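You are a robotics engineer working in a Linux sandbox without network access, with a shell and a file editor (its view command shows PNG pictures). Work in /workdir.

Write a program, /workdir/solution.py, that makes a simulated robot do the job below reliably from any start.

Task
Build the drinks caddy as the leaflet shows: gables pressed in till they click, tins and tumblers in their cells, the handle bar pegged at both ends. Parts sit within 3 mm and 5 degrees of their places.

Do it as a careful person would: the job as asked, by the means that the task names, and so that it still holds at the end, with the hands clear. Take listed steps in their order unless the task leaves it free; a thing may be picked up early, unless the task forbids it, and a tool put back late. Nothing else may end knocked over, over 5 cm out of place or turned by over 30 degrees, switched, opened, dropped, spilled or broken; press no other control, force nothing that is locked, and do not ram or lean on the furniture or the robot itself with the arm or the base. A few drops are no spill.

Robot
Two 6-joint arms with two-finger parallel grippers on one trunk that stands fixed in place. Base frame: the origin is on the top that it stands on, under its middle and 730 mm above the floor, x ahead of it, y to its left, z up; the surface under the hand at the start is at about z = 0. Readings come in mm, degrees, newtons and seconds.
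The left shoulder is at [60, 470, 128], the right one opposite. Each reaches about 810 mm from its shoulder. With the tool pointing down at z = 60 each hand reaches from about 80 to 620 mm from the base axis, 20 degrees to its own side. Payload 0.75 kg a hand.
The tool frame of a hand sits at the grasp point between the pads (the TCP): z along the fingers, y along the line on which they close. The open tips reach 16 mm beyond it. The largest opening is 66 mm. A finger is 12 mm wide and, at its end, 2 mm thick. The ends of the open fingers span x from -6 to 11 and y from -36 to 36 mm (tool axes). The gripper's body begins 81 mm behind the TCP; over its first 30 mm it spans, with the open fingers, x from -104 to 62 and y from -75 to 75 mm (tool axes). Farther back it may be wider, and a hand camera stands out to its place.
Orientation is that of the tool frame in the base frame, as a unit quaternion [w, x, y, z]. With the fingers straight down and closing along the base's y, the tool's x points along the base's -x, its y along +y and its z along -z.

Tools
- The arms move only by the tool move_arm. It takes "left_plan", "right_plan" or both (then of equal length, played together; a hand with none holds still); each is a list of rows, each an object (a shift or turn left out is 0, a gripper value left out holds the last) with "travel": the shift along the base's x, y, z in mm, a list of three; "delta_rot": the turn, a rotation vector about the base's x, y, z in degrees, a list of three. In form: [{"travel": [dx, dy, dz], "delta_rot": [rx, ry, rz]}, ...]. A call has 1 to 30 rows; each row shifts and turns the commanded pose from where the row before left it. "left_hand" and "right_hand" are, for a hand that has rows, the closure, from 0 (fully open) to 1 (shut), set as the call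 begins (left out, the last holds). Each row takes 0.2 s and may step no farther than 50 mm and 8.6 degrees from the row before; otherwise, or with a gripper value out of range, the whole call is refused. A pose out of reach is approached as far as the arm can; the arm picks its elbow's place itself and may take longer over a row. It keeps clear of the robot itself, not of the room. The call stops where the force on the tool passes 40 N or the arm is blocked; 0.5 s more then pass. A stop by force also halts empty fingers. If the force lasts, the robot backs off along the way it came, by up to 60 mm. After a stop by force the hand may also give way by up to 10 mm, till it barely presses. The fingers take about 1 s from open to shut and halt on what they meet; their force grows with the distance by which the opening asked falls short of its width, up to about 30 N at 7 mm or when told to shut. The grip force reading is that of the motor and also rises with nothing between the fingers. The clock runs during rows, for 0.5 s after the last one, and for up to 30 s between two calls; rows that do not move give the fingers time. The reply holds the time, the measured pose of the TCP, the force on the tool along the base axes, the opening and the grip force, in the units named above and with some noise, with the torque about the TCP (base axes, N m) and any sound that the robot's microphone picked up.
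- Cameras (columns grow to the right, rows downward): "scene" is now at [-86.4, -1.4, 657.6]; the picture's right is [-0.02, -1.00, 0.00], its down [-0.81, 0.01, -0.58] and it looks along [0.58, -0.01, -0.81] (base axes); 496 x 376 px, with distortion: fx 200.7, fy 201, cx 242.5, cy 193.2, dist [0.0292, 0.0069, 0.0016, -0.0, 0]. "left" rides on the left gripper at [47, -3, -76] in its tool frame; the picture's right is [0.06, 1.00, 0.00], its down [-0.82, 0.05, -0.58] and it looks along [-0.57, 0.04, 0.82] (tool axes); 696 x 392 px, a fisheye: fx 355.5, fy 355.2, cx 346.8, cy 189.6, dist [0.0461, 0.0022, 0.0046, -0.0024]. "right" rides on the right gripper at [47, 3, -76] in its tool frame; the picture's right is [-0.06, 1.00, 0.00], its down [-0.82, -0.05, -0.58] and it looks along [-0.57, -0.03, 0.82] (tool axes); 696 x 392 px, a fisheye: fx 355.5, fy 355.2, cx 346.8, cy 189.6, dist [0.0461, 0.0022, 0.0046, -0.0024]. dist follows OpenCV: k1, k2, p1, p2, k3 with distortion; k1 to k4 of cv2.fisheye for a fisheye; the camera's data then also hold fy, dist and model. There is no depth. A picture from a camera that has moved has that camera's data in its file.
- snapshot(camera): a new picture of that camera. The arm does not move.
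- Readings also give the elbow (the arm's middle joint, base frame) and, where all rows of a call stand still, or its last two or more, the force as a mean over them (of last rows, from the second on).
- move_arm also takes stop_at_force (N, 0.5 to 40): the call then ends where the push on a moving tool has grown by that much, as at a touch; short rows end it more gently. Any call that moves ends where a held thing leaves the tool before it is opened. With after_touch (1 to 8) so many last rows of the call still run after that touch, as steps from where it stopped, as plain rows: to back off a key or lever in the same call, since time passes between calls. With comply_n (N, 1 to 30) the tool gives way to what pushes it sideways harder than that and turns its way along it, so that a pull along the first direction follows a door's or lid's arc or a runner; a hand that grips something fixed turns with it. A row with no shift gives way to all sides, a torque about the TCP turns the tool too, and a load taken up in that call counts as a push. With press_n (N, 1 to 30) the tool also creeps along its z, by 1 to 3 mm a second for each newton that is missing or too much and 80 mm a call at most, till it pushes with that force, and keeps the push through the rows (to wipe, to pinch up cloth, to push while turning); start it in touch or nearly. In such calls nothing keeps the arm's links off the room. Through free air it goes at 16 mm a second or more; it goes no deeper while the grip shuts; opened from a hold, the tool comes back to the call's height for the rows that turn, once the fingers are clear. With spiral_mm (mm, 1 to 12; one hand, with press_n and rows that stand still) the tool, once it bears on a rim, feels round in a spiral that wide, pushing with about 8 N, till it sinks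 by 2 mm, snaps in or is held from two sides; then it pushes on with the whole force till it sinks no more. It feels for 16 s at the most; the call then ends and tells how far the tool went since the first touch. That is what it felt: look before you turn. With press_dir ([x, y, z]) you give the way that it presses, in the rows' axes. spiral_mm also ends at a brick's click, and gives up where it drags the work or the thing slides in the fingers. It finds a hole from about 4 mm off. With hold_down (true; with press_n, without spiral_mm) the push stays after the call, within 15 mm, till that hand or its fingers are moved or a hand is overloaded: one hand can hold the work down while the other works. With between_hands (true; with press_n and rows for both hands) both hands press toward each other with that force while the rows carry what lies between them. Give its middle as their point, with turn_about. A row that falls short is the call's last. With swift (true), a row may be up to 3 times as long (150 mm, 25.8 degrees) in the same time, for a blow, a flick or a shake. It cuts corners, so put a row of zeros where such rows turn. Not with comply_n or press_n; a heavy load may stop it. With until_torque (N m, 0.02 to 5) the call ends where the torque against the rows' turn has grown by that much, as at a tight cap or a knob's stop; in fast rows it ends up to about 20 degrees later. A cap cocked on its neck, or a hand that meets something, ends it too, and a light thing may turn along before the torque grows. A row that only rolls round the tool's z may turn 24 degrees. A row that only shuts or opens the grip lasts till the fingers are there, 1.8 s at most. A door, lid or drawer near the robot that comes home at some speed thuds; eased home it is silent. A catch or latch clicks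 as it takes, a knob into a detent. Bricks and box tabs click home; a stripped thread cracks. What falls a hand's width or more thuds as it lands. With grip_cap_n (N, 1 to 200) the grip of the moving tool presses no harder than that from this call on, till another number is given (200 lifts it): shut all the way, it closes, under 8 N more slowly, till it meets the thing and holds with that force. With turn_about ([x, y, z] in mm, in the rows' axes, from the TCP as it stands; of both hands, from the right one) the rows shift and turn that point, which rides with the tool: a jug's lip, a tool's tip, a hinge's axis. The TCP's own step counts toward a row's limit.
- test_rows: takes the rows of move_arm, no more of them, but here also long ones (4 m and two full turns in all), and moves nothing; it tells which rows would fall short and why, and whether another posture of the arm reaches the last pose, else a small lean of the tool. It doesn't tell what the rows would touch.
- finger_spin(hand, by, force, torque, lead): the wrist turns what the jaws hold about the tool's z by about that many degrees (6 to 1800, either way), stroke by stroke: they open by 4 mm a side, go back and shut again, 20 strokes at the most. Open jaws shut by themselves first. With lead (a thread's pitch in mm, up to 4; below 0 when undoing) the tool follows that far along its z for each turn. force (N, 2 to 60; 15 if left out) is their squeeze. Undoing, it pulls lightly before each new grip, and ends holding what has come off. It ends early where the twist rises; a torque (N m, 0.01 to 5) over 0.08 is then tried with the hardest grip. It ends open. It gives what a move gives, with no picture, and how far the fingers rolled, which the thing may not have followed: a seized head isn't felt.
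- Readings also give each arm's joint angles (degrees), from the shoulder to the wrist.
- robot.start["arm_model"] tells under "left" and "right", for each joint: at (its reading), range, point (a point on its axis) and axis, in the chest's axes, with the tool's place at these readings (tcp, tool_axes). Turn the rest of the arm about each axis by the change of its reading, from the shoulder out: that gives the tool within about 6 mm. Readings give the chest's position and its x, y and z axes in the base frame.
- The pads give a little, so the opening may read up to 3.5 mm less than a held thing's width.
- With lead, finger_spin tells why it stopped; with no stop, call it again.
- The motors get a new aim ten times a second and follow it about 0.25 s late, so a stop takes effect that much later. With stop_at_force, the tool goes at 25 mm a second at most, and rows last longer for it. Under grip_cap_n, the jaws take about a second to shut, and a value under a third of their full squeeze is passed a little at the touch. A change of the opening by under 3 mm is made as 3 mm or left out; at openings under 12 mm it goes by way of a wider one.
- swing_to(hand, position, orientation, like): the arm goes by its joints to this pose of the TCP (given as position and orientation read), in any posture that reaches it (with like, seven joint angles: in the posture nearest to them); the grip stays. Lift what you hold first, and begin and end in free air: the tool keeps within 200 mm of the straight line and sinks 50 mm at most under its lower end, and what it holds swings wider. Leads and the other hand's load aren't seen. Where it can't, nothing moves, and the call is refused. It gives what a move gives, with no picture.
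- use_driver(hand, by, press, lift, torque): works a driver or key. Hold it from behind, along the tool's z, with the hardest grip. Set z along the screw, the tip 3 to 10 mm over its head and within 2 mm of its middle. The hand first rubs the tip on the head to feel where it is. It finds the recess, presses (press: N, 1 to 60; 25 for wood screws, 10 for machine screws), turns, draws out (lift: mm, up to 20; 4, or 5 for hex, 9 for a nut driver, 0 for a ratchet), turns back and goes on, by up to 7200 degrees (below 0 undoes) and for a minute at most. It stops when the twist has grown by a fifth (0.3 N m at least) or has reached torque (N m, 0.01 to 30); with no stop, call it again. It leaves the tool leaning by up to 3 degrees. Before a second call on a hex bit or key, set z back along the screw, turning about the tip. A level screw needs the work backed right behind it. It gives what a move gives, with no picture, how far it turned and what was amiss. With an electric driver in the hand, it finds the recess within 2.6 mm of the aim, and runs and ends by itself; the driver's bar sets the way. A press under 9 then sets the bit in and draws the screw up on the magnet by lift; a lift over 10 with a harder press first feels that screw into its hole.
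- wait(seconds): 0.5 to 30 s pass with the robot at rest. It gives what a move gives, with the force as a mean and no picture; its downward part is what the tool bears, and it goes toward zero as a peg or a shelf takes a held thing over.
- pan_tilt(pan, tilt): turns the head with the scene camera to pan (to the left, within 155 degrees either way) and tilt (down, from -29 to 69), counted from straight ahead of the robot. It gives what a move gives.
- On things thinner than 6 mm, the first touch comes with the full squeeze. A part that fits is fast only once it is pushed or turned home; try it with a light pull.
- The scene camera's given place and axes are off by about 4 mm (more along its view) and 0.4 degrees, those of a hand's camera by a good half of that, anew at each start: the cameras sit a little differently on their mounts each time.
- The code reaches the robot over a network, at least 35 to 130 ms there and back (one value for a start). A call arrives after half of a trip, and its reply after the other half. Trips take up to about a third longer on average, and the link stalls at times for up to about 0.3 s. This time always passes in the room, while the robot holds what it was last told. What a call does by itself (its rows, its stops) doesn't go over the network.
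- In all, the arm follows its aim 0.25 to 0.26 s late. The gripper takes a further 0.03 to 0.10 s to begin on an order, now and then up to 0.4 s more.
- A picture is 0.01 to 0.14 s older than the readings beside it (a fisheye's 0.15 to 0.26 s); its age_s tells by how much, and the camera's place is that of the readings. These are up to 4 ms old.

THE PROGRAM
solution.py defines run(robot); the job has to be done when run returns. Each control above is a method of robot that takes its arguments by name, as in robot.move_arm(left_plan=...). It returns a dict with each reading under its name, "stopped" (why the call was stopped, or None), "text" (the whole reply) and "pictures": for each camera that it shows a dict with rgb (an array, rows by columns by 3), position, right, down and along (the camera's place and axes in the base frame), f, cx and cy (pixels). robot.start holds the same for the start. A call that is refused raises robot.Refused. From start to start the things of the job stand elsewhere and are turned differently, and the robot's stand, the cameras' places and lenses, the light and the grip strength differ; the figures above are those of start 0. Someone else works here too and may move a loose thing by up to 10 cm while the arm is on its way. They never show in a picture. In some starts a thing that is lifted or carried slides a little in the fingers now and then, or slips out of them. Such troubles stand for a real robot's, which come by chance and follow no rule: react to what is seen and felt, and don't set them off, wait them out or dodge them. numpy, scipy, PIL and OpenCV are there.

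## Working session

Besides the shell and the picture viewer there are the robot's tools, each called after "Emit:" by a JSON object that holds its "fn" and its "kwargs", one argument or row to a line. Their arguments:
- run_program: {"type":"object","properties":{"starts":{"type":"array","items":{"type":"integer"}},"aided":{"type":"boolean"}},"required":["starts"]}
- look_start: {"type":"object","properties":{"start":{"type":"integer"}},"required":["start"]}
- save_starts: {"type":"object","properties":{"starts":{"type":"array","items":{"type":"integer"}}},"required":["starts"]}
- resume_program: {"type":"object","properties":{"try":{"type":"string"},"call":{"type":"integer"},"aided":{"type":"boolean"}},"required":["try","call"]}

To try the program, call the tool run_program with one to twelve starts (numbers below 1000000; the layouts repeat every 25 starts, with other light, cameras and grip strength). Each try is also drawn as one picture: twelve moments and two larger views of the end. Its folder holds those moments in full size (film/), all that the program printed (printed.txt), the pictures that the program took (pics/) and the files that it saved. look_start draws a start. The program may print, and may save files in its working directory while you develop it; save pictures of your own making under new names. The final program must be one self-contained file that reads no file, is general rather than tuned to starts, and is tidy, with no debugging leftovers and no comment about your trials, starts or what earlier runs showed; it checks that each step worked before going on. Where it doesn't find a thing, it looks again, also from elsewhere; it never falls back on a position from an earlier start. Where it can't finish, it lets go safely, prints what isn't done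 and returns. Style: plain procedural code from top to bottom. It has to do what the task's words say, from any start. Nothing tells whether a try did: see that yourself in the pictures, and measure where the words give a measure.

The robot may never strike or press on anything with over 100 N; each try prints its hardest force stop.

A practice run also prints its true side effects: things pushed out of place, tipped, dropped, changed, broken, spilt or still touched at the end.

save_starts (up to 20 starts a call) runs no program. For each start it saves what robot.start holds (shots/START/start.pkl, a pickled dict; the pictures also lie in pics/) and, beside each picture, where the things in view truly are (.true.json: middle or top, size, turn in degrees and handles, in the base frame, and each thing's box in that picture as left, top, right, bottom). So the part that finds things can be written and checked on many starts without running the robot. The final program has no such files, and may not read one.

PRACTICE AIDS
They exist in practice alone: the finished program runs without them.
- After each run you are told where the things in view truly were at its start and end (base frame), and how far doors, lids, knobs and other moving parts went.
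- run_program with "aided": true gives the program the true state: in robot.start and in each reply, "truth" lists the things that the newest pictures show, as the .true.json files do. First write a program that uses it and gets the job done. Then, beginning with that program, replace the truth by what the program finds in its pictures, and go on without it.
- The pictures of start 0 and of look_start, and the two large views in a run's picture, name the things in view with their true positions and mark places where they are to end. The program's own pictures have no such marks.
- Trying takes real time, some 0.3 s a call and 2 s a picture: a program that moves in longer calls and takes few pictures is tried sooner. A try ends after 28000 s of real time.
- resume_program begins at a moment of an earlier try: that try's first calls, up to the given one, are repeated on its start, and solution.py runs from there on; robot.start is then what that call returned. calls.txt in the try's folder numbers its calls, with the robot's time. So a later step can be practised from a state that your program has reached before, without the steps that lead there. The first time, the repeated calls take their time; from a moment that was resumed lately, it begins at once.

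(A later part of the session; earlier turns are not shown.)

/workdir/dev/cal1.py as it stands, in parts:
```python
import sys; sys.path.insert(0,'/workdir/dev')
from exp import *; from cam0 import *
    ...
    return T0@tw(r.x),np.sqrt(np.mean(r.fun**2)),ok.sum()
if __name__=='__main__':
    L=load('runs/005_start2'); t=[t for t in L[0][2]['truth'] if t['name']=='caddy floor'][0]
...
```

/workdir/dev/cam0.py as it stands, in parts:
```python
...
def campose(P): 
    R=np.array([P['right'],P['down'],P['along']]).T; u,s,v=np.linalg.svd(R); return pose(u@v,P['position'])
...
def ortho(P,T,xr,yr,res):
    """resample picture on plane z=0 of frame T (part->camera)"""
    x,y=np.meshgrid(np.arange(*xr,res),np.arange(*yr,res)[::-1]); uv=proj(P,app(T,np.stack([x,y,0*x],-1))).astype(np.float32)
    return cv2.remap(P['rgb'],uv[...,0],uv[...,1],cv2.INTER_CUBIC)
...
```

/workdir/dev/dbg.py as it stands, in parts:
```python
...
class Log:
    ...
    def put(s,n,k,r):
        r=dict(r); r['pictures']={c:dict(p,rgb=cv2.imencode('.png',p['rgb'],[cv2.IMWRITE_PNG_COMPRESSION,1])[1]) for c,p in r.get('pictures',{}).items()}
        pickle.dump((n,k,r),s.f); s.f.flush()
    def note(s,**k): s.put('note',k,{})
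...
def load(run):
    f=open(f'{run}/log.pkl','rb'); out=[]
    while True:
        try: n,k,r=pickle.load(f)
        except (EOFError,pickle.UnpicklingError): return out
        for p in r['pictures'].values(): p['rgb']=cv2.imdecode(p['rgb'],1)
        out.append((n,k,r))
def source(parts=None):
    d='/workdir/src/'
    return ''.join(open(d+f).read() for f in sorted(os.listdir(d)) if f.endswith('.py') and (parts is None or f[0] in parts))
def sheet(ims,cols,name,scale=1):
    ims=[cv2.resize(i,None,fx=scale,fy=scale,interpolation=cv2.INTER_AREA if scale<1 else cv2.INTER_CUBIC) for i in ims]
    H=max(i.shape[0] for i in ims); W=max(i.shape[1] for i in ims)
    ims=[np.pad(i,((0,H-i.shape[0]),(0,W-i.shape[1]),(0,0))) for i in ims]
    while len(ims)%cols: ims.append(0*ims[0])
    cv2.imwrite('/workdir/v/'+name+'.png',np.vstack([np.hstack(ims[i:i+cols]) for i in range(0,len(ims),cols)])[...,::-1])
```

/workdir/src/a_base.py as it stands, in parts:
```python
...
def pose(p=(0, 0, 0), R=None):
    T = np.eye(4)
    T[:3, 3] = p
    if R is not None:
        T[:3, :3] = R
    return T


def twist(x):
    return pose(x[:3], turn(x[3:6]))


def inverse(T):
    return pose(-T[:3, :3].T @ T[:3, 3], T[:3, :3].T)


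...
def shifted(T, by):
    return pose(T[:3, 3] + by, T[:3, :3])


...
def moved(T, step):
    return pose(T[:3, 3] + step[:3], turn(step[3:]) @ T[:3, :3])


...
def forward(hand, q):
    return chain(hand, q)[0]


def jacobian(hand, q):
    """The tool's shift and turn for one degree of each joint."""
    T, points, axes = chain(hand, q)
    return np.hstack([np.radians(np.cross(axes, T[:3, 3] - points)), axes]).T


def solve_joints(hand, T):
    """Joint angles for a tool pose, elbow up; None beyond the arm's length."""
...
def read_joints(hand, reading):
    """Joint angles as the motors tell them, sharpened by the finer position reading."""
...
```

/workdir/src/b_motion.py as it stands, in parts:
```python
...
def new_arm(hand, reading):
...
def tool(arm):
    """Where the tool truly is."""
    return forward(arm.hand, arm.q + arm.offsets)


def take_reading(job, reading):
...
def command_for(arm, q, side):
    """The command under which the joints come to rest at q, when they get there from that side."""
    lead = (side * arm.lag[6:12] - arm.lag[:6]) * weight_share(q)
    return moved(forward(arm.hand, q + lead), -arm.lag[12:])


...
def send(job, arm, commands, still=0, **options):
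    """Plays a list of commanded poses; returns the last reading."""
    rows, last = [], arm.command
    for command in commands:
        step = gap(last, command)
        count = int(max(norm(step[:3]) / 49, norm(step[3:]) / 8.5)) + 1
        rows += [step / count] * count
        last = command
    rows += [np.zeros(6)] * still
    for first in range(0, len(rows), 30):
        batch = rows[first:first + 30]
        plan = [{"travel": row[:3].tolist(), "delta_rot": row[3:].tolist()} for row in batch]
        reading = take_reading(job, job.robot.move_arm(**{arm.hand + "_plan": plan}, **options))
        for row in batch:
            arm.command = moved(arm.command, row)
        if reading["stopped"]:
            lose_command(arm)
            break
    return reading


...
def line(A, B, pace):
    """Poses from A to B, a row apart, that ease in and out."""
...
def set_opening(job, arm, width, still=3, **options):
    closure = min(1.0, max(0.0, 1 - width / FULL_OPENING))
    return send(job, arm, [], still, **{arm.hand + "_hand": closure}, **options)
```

View /workdir/v/a.png

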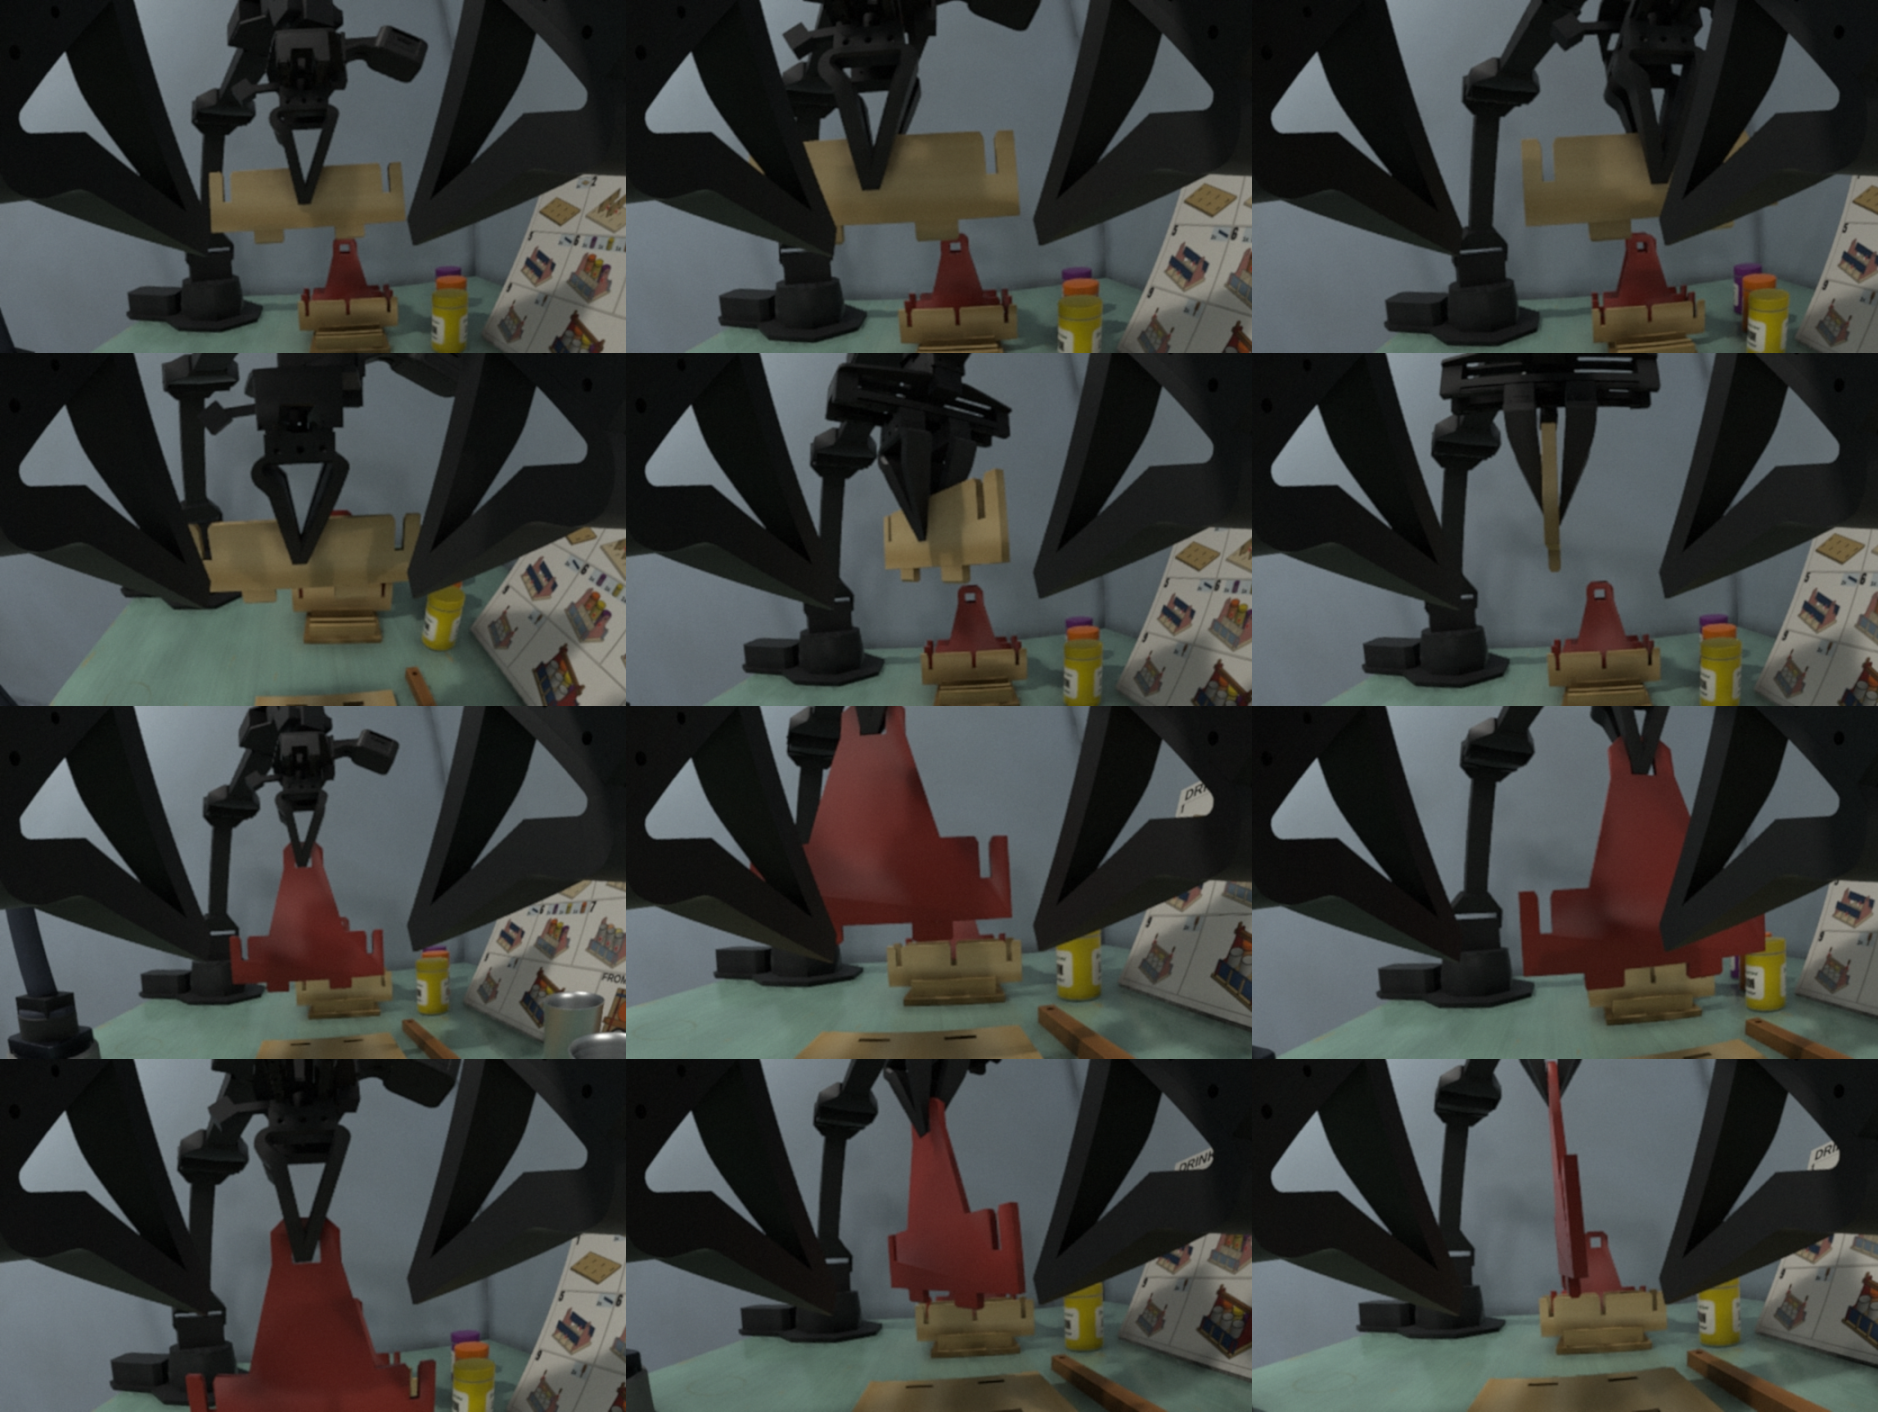

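View /workdir/v/b.png

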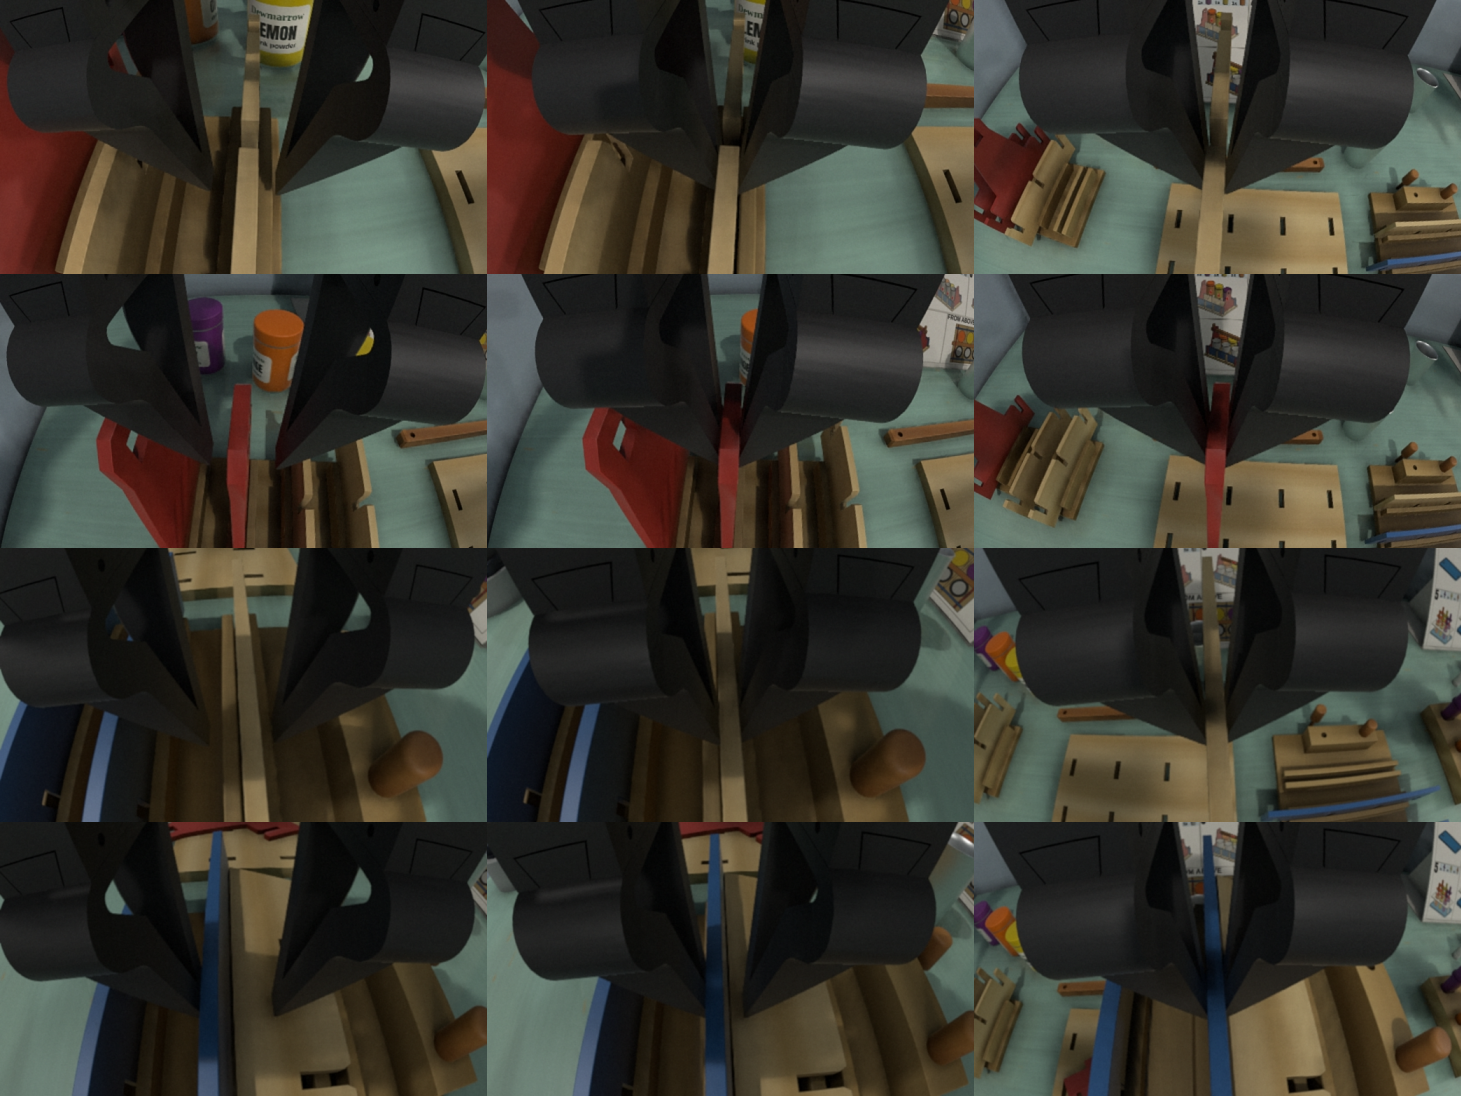

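```bash
cd /workdir; cat > dev/geo1.py <<'E'
import sys; sys.path.insert(0,'/workdir/dev')
from dbg import *
exec(source('ab'))
from cam0 import proj,rays,campose,ortho
L=load('runs/006_start2'); D={}
OFF={'left':np.array([0.73,-0.07,-0.14,-1.58,0.9,0.03]),'right':np.array([-0.69,-0.21,0.12,1.51,-0.07,-2.66])}
MNT={'left':[-0.39,-1.07,0.51,-0.34,0.1,0.08],'right':[-1.1,0.49,-0.14,-0.3,0.04,0.04]}
for i,(n,k,r) in enumerate(L):
    if n=='move_arm': last=r
    if n=='note':
        h,P=list(L[i+1][2]['pictures'].items())[0]
        X=inverse(forward(h,read_joints(h,last)))@campose(P)
        D.setdefault(k['tag'],[]).append(Record(P=P,h=h,cam=k['tools'][h]@X@twist(np.array(MNT[h])),tools=k['tools'],X=X,w=k.get('w')))
def grid(im,xr,yr,res,step=10):
    im=im.copy(); ov=im.copy()
    for x in range(int(np.ceil(xr[0]/step))*step,xr[1],step):
        u=int(round((x-xr[0])/res)); cv2.line(ov,(u,0),(u,im.shape[0]),(255,255,255),1); cv2.putText(im,str(x),(u+1,10),0,.35,(255,255,0))
    for y in range(int(np.ceil(yr[0]/step))*step,yr[1],step):
        v=im.shape[0]-1-int(round((y-yr[0])/res)); cv2.line(ov,(0,v),(im.shape[1],v),(255,255,255),1); cv2.putText(im,str(y),(0,v-1),0,.35,(255,255,0))
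    return cv2.addWeighted(im,.8,ov,.2,0)
def face(v,xr,yr,res,fix=(0,0,0,0)):
    A=OTHER[v.h]; T=v.tools[A]; s=-3 if A=='left' else 3
    Pl=T@pose([0,s,0])@pose(R=np.array([[-1,0,0],[0,0,-1],[0,-1,0.]]))@pose([fix[0],fix[1],fix[3]],rz(fix[2]))
    return grid(ortho(v.P,inverse(v.cam)@Pl,xr,yr,res),xr,yr,res)
if __name__=='__main__':
    sheet([face(D['divider_view'][1],(-50,90),(-55,20),.16),face(D['gable_view'][1],(-50,90),(-155,-80),.16),
       face(D['middle_view'][1],(-30,110),(-50,25),.16),face(D['gable_view'][3],(-70,70),(-55,20),.16),
       face(D['middle_view'][2],(-30,110),(-50,25),.16),face(D['side_view'][1],(-15,125),(-50,25),.16)],2,'a')
    sheet([face(D['gable_view'][0],(-90,90),(-155,25),.3),D['divider_view'][6].P['rgb'][::-1,::-1],D['side_view'][0].P['rgb'][::-1,::-1],D['middle_view'][4].P['rgb'][::-1,::-1]],2,'b')
E
python3 dev/geo1.py
```

```text
(no output)
```

View /workdir/v/a.png

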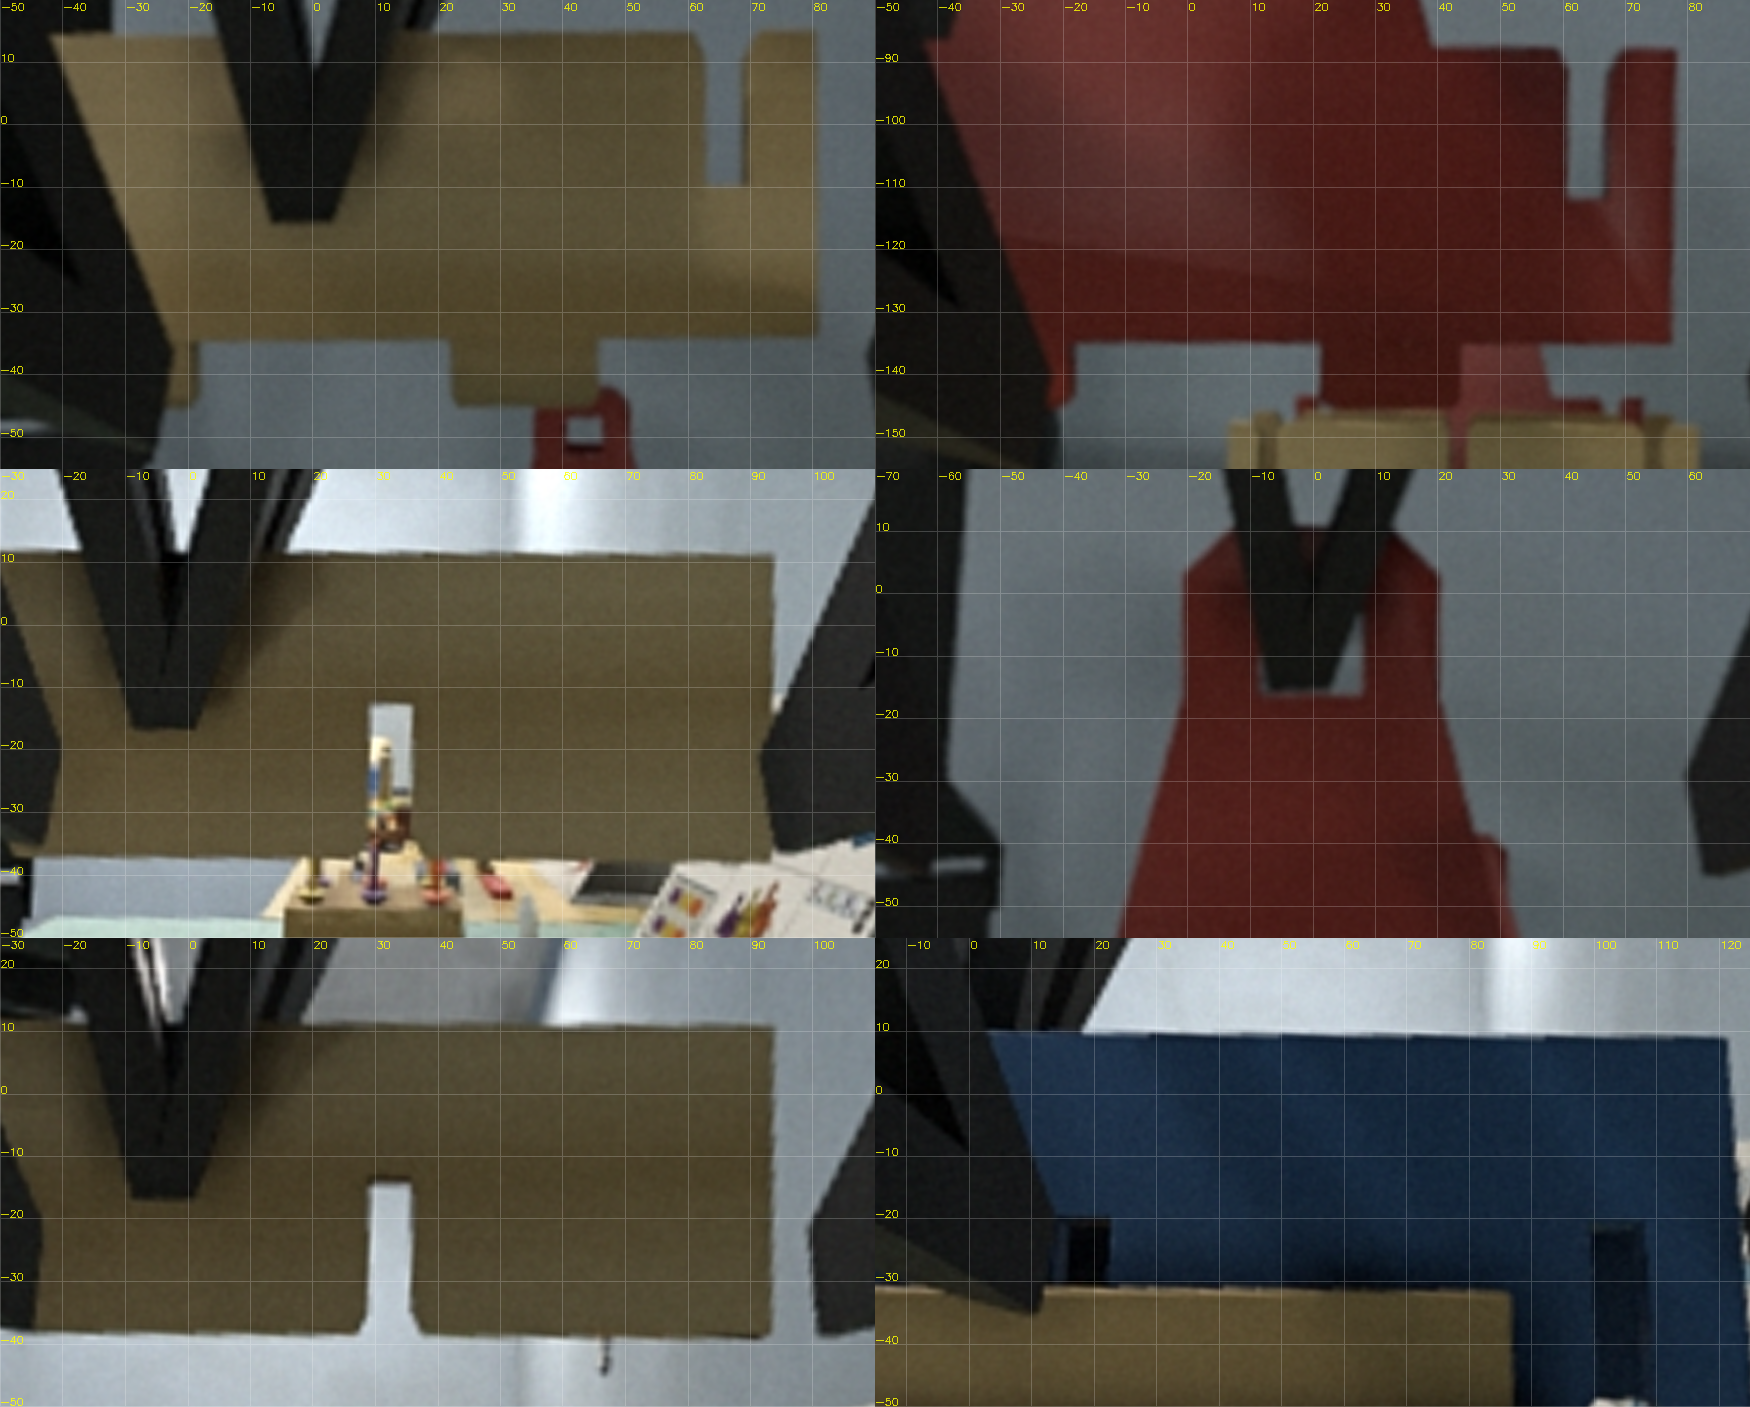

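View /workdir/v/b.png

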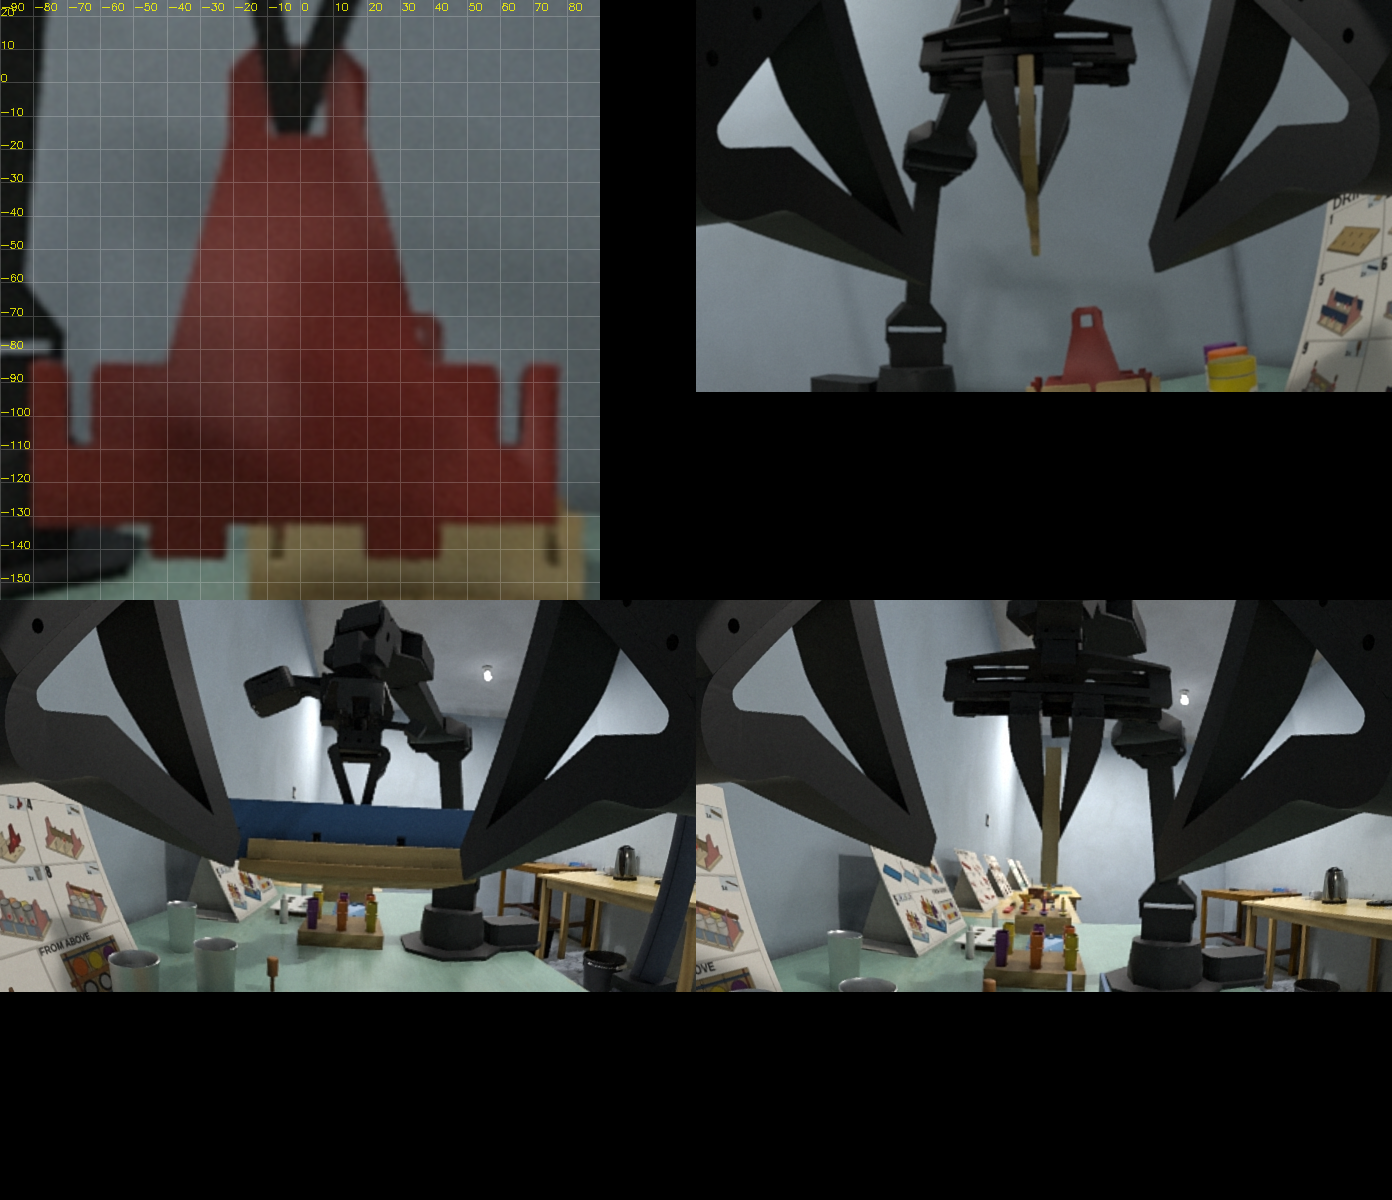

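```bash
cd /workdir; cat > solution.py <<'E'
import sys; sys.path.insert(0,'/workdir/dev')
from dbg import *
exec(source('ab'))
def cam_pose(target,dist,yaw,tilt):
    R=rz(yaw)@ry(-tilt)@DOWN
    c=np.array(target)-dist*(R@np.array([-0.45,0,0.893]))
    return pose(c-R@np.array([47,0,-76.]),R)
def run(robot):
    robot=Log(robot)
    job=Record(robot=robot,arms={h:new_arm(h,robot.start) for h in HANDS})
    L,R=job.arms['left'],job.arms['right']
    L.offsets=np.array([0.73,-0.07,-0.14,-1.58,0.9,0.03]); R.offsets=np.array([-0.69,-0.21,0.12,1.51,-0.07,-2.66])
    def G(a,T,**k):
        r=go(job,a,T,**k)
        if r['stopped']: print(r['stopped'])
    def S(c,tag,**k):
        robot.note(tag=tag,tools={h:tool(a) for h,a in job.arms.items()},**k); robot.snapshot(camera=c)
    home={'left':pose([250,380,280],DOWN),'right':pose([280,-380,280],DOWN)}
    for h in HANDS: G(job.arms[h],home[h])
    for a,tag,t,views in [(L,'rack',(328,300,30),[(260,60,0),(300,0,0),(330,0,-20),(260,-30,5)]),(L,'tin',(469,234,44),[(200,-30,10),(220,-60,35)]),(L,'bar',(405,150,8),[(170,-90,0),(150,-30,-15)]),
        (R,'rrack',(290,-236,20),[(260,90,0),(280,0,-20),(260,180,-15),(200,130,-15)]),(R,'peg',(372,-210,26),[(150,130,25),(170,90,30)]),(R,'tumbler',(429,-144,42),[(220,60,0),(220,90,30)])]:
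        for d,y,ti in views:
            T=cam_pose(t,d,y,ti); c=tool(a)
            if solve_joints(a.hand,T) is None: print('unreach',tag,d,y,ti); continue
            G(a,pose([(c[0,3]+T[0,3])/2,(c[1,3]+T[1,3])/2,215],moved(c,gap(c,T)/2)[:3,:3])); G(a,T); S(a.hand,tag)
        G(a,shifted(tool(a),[0,0,60]))
    G(R,home['right']); G(L,pose([300,150,220],DOWN))
    a=L
    for P in ([250,60,90],[330,150,150]):
        T=pose(P,DOWN); G(a,shifted(T,[0,0,30]))
        qg=solve_joints(a.hand,T)-a.offsets
        v=np.linalg.solve(jacobian(a.hand,qg),[0,0,-1,0,0,0]); s=np.where(np.abs(v)>.02,np.sign(v),1); print('v',v*10)
        for prof in ([1,.5,.2,0],[1,.6,.35,.2,.1,.05,0],[1,0]):
            for i in range(4):
                back=np.where(np.abs(v*6)>.5,v*6,s*.5)
                cm=[command_for(a,qg-back*(1+.3*i),-s)]*2+[command_for(a,qg-back*f,s) for f in prof]
                send(job,a,cm,2); print(len(prof),'err',gap(T,tool(a)),'q',a.q-qg)
        for i in range(3):
            take_reading(job,robot.wait(seconds=1)); print('wait',gap(T,tool(a)),a.force)
    set_opening(job,a,0,5)
    T=pose([150,180,30],DOWN); G(a,shifted(T,[0,0,100])); G(a,T)
    for i in range(9):
        r=send(job,a,[shifted(a.command,[0,0,-4]),shifted(a.command,[0,0,-8])],2)
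        qc=solve_joints(a.hand,moved(a.command,a.lag[12:])); print('press',a.command[:3,3],tool(a)[:3,3],'lag',a.q-qc,'F',a.force,r['left_ft_torque'],r['stopped'])
        if r['stopped']: break
    G(a,shifted(T,[0,0,30])); G(a,shifted(T,[0,0,-12]))
    for n in (10,25):
        r=send(job,a,[],10,press_n=n); print(r['text'][:330]); print(tool(a)[:3,3],a.force)
    print(r['text'][-400:])
    G(a,shifted(T,[0,0,30])); print('after',gap(shifted(T,[0,0,30]),tool(a)),a.force)
    r=go(job,a,shifted(T,[0,0,-40]),pace=5,stop_at_force=10); print(r['stopped'],tool(a)[:3,3],a.force)
    G(a,shifted(T,[0,0,100]))
E
```

```text
(no output)
```

Emit:
{"fn": "run_program", "kwargs": {
  "starts": [2]
}}

```text
start 2: the program ran to its end; ended at 180 s after 104 calls; force stops 1, the hardest at 45 N; side effects: none; picture: runs/007_start2/film.png
truly, at the start (base frame, mm): caddy floor middle [283.0, 25.0, 6.0], turned -92.0 degrees; divider middle [329.0, 314.0, 41.0], turned -96.0 degrees; side rail middle [202.0, -231.0, 35.0], turned -93.0 degrees; handle peg middle [372.0, -210.0, 26.0], turned -68.0 degrees; divider middle [325.0, 269.0, 41.0], turned -96.0 degrees; side rail middle [247.0, -233.0, 35.0], turned -93.0 degrees; handle peg middle [340.0, -268.0, 40.0], turned 87.0 degrees; middle rail middle [292.0, -236.0, 35.0], turned -93.0 degrees; handle bar middle [407.0, 47.0, 8.0], turned -89.0 degrees; orange powder tin middle [509.0, 313.0, 44.0], turned -83.0 degrees; steel tumbler middle [484.0, -56.0, 42.0], turned 22.0 degrees; lemon powder tin middle [469.0, 234.0, 44.0], turned -17.0 degrees; steel tumbler middle [429.0, -144.0, 42.0], turned 75.0 degrees; berry powder tin middle [544.0, 400.0, 44.0], turned 131.0 degrees; steel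 tumbler middle [566.0, -322.0, 42.0], turned 78.0 degrees; gable middle [338.0, 403.0, 89.0], turned -96.0 degrees
truly, at the end (base frame, mm): caddy floor middle [283.0, 25.0, 6.0], turned -92.0 degrees; divider middle [329.0, 314.0, 41.0], turned -96.0 degrees; side rail middle [202.0, -231.0, 35.0], turned -93.0 degrees; handle peg middle [372.0, -210.0, 26.0], turned -68.0 degrees; divider middle [325.0, 269.0, 41.0], turned -96.0 degrees; side rail middle [247.0, -233.0, 35.0], turned -93.0 degrees; handle peg middle [340.0, -268.0, 40.0], turned 87.0 degrees; middle rail middle [292.0, -236.0, 35.0], turned -93.0 degrees; handle bar middle [407.0, 47.0, 8.0], turned -89.0 degrees; orange powder tin middle [509.0, 313.0, 44.0], turned -83.0 degrees; steel tumbler middle [484.0, -56.0, 42.0], turned 22.0 degrees; lemon powder tin middle [469.0, 234.0, 44.0], turned -17.0 degrees; steel tumbler middle [429.0, -144.0, 42.0], turned 75.0 degrees; berry powder tin middle [544.0, 400.0, 44.0], turned 131.0 degrees; steel tumbler middle [566.0, -322.0, 42.0], turned 78.0 degrees; gable middle [338.0, 411.0, 89.0], turned -96.0 degrees
49 -0.06  0.07]
2 err [ 1.5   0.27  0.34  0.   -0.31  0.02] q [ 0.07  0.   -0.07  0.24 -0.13  0.  ]
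2 err [ 2.23  0.45  0.49 -0.01 -0.31  0.02] q [ 0.16  0.05 -0.17  0.24 -0.1   0.1 ]
2 err [ 2.1   0.46  0.6   0.11 -0.39  0.01] q [ 0.08  0.05 -0.19  0.38 -0.03 -0.  ]
2 err [ 2.84 -0.5   0.52  0.02 -0.52  0.1 ] q [ 0.06  0.19 -0.37  0.42 -0.14 -0.13]
wait [ 2.86 -0.04 -0.27  0.1  -0.44  0.19] [ 0.1 -1.2  4.3]
wait [ 2.83  0.17 -0.73  0.13 -0.42  0.19] [-0.1 -0.1  4. ]
wait [ 2.69  0.22 -0.97  0.18 -0.37  0.19] [-0.6  0.2  2.8]
press [150.62 177.92  19.11] [151.17 179.86  24.32] lag [ 0.13 -0.19 -0.18  0.51  0.25 -0.22] F [ 0.  -1.3  4.4] [0.24, 0.06, -0.03] None
press [150.62 177.92  11.11] [151.2  179.8   16.24] lag [ 0.13 -0.2  -0.16  0.47  0.21 -0.18] F [ 0.1 -0.7  5. ] [0.19, 0.06, 0.0] None
press [151.83 176.43  15.51] [151.22 178.43  16.32] lag [ 0. -0.  0.  0.  0.  0.] F [-0.4 -1.7 -0.1] [-0.19, -0.09, -0.01] stopped in row 4 (left hand): the force on the tool passed its limit at 45 N (the readings are from after the stop); the commanded pose is now the measured one
t: 170.6
left_position: [152.3, 177.6, 15.5]
left_orientation: [0.014, 0.014, 1.0, -0.009]
left_force: [-2.4, 4.1, 28.4]
left_mean force: [-1.41, 1.01, 17.71]
left_ft_torque: [0.33, 0.4, -0.03]
left_grip_width: 1.5
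left_gripper_force: 3.6
left_joint angles: [73.3, 4.8, 0.0, 128.9, -1.6, 44.9, 72.7]
left_elbow: [84.0, 389.1, 422.
[151.66 179.58  16.23] [-2.4  4.1 28.4]
t: 173.2
left_position: [152.3, 177.6, 15.5]
left_orientation: [0.014, 0.014, 1.0, -0.01]
left_force: [-3.4, 4.8, 31.6]
left_mean force: [-2.18, 4.67, 29.43]
left_ft_torque: [0.46, 0.45, 0.0]
left_grip_width: 1.5
left_gripper_force: 3.8
left_joint angles: [73.3, 4.7, 0.0, 128.9, -1.6, 44.8, 72.7]
left_elbow: [83.9, 390.0, 421.9]
[151.67 179.55  16.29] [-3.4  4.8 31.6]
.02, -0.01]
right_grip_width: 65.9
right_gripper_force: 0.1
right_joint angles: [90.9, 19.7, 0.0, 81.4, 22.8, 108.0, 70.3]
right_elbow: [58.0, -313.0, 390.8]
left joints allow a turn about the tool's z of: [240.0, -100.0]
chest position: [-0.1, -0.0, 128.2]
chest axes: [[1.0, 0.0, 0.0001], [0.0, 1.0, 0.0002], [-0.0001, -0.0002, 1.0]]
head pan, tilt: [7.3, 57.3]
stops so far: 1, the hardest at 45 N
after [  1.34   1.3  -11.09   0.33  -0.09   0.05] [ 1.2  0.5 -6.8]
stopped in row 9 (left hand): the force on the tool changed by as much as was asked; the commanded pose now lies on the row's line, as far along as the tool got [151.98 179.69  16.28] [ 0.  -0.7  4.1]
```

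```bash
cd /workdir; R=$(ls -d runs/* | tail -1); head -36 $R/printed.txt | cut -c1-150; sed -i "s#runs/006_start2#'+sys.argv[1]+'#" dev/geo1.py; python3 - $R <<'E'
import sys; sys.path.insert(0,'/workdir/dev')
from geo1 import *
sheet([v.P['rgb'][::-1,::-1] for t in ('rack','tin','bar','rrack','peg','tumbler') for v in D[t]],4,'a',.7)
E
```

```text
v [ 0.    0.62  1.04  0.02 -1.65 -0.05]
4 err [ 0.94  0.21 -0.09 -0.11 -0.28  0.19] q [ 0.02 -0.1   0.17  0.22 -0.29 -0.23]
4 err [ 0.73  0.65  0.12  0.11 -0.35  0.07] q [-0.04 -0.09  0.11  0.38 -0.07 -0.23]
4 err [ 1.24  0.12 -0.56  0.19 -0.31 -0.01] q [-0.01  0.14 -0.11  0.38  0.02 -0.12]
4 err [ 0.77  0.42  0.21  0.02 -0.35  0.03] q [-0.03 -0.11  0.13  0.34 -0.16 -0.17]
7 err [ 0.65  0.51 -0.28  0.22 -0.3  -0.1 ] q [-0.06  0.03  0.01  0.38  0.04 -0.08]
7 err [ 1.08  0.5   0.29  0.05 -0.22 -0.02] q [ 0.05 -0.05  0.02  0.23 -0.02 -0.  ]
7 err [ 1.51  0.88 -0.19  0.08 -0.3   0.04] q [ 0.08 -0.06  0.13  0.32 -0.13 -0.06]
7 err [ 1.56  0.31 -0.17  0.   -0.31 -0.07] q [ 0.07 -0.    0.04  0.3  -0.16  0.04]
2 err [ 1.26  1.04 -0.4  -0.1  -0.38 -0.07] q [ 0.07 -0.21  0.42  0.32 -0.46  0.03]
2 err [ 1.37  0.25 -0.16  0.27 -0.39 -0.21] q [-0.04  0.13 -0.17  0.49  0.12  0.02]
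2 err [ 1.42  0.9  -0.02  0.11 -0.5  -0.2 ] q [-0.01 -0.11  0.18  0.53 -0.18  0.02]
2 err [ 2.58  0.8  -0.71  0.13 -0.35 -0.19] q [ 0.17  0.09 -0.    0.4  -0.12  0.24]
wait [ 2.33  1.19 -1.23  0.21 -0.32 -0.19] [ 1.3 -1.3  3.1]
wait [ 2.34  1.34 -1.66  0.25 -0.3  -0.19] [-0.2 -0.8  3.5]
wait [ 2.31  1.41 -1.86  0.25 -0.3  -0.19] [1.2 0.3 2.9]
v [-0.    0.38  1.41  0.01 -1.79 -0.05]
4 err [ 1.98  0.43  1.07 -0.21 -0.36  0.2 ] q [ 0.18 -0.12 -0.04  0.15 -0.24 -0.05]
4 err [ 1.39  0.89  0.13 -0.02 -0.31 -0.16] q [ 0.12 -0.1   0.12  0.23 -0.23  0.23]
4 err [ 1.73  0.52  0.49  0.13 -0.32 -0.1 ] q [ 0.07  0.05 -0.16  0.33  0.    0.1 ]
4 err [ 1.63  0.42  0.49  0.07 -0.4  -0.01] q [ 0.04 -0.01 -0.08  0.36 -0.11 -0.02]
7 err [ 1.5   0.4   0.64  0.01 -0.29  0.09] q [ 0.08 -0.02 -0.1   0.23 -0.06 -0.04]
7 err [ 2.07 -0.01  0.27 -0.1  -0.26  0.08] q [ 0.15  0.08 -0.17  0.13 -0.16  0.05]
7 err [ 1.96  0.44  0.43 -0.15 -0.4   0.17] q [ 0.14 -0.08  0.04  0.22 -0.32 -0.07]
7 err [ 1.93  0.81 -0.59  0.31 -0.37 -0.12] q [ 0.04  0.14 -0.08  0.49 -0.06  0.07]
2 err [ 1.5   0.27  0.34  0.   -0.31  0.02] q [ 0.07  0.   -0.07  0.24 -0.13  0.  ]
2 err [ 2.23  0.45  0.49 -0.01 -0.31  0.02] q [ 0.16  0.05 -0.17  0.24 -0.1   0.1 ]
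2 err [ 2.1   0.46  0.6   0.11 -0.39  0.01] q [ 0.08  0.05 -0.19  0.38 -0.03 -0.  ]
2 err [ 2.84 -0.5   0.52  0.02 -0.52  0.1 ] q [ 0.06  0.19 -0.37  0.42 -0.14 -0.13]
wait [ 2.86 -0.04 -0.27  0.1  -0.44  0.19] [ 0.1 -1.2  4.3]
wait [ 2.83  0.17 -0.73  0.13 -0.42  0.19] [-0.1 -0.1  4. ]
wait [ 2.69  0.22 -0.97  0.18 -0.37  0.19] [-0.6  0.2  2.8]
press [150.62 177.92  19.11] [151.17 179.86  24.32] lag [ 0.13 -0.19 -0.18  0.51  0.25 -0.22] F [ 0.  -1.3  4.4] [0.24, 0.06, -0.03] None
press [150.62 177.92  11.11] [151.2  179.8   16.24] lag [ 0.13 -0.2  -0.16  0.47  0.21 -0.18] F [ 0.1 -0.7  5. ] [0.19, 0.06, 0.0] None
press [151.83 176.43  15.51] [151.22 178.43  16.32] lag [ 0. -0.  0.  0.  0.  0.] F [-0.4 -1.7 -0.1] [-0.19, -0.09, -0.01] stopped in row 4 (left hand
t: 170.6
```

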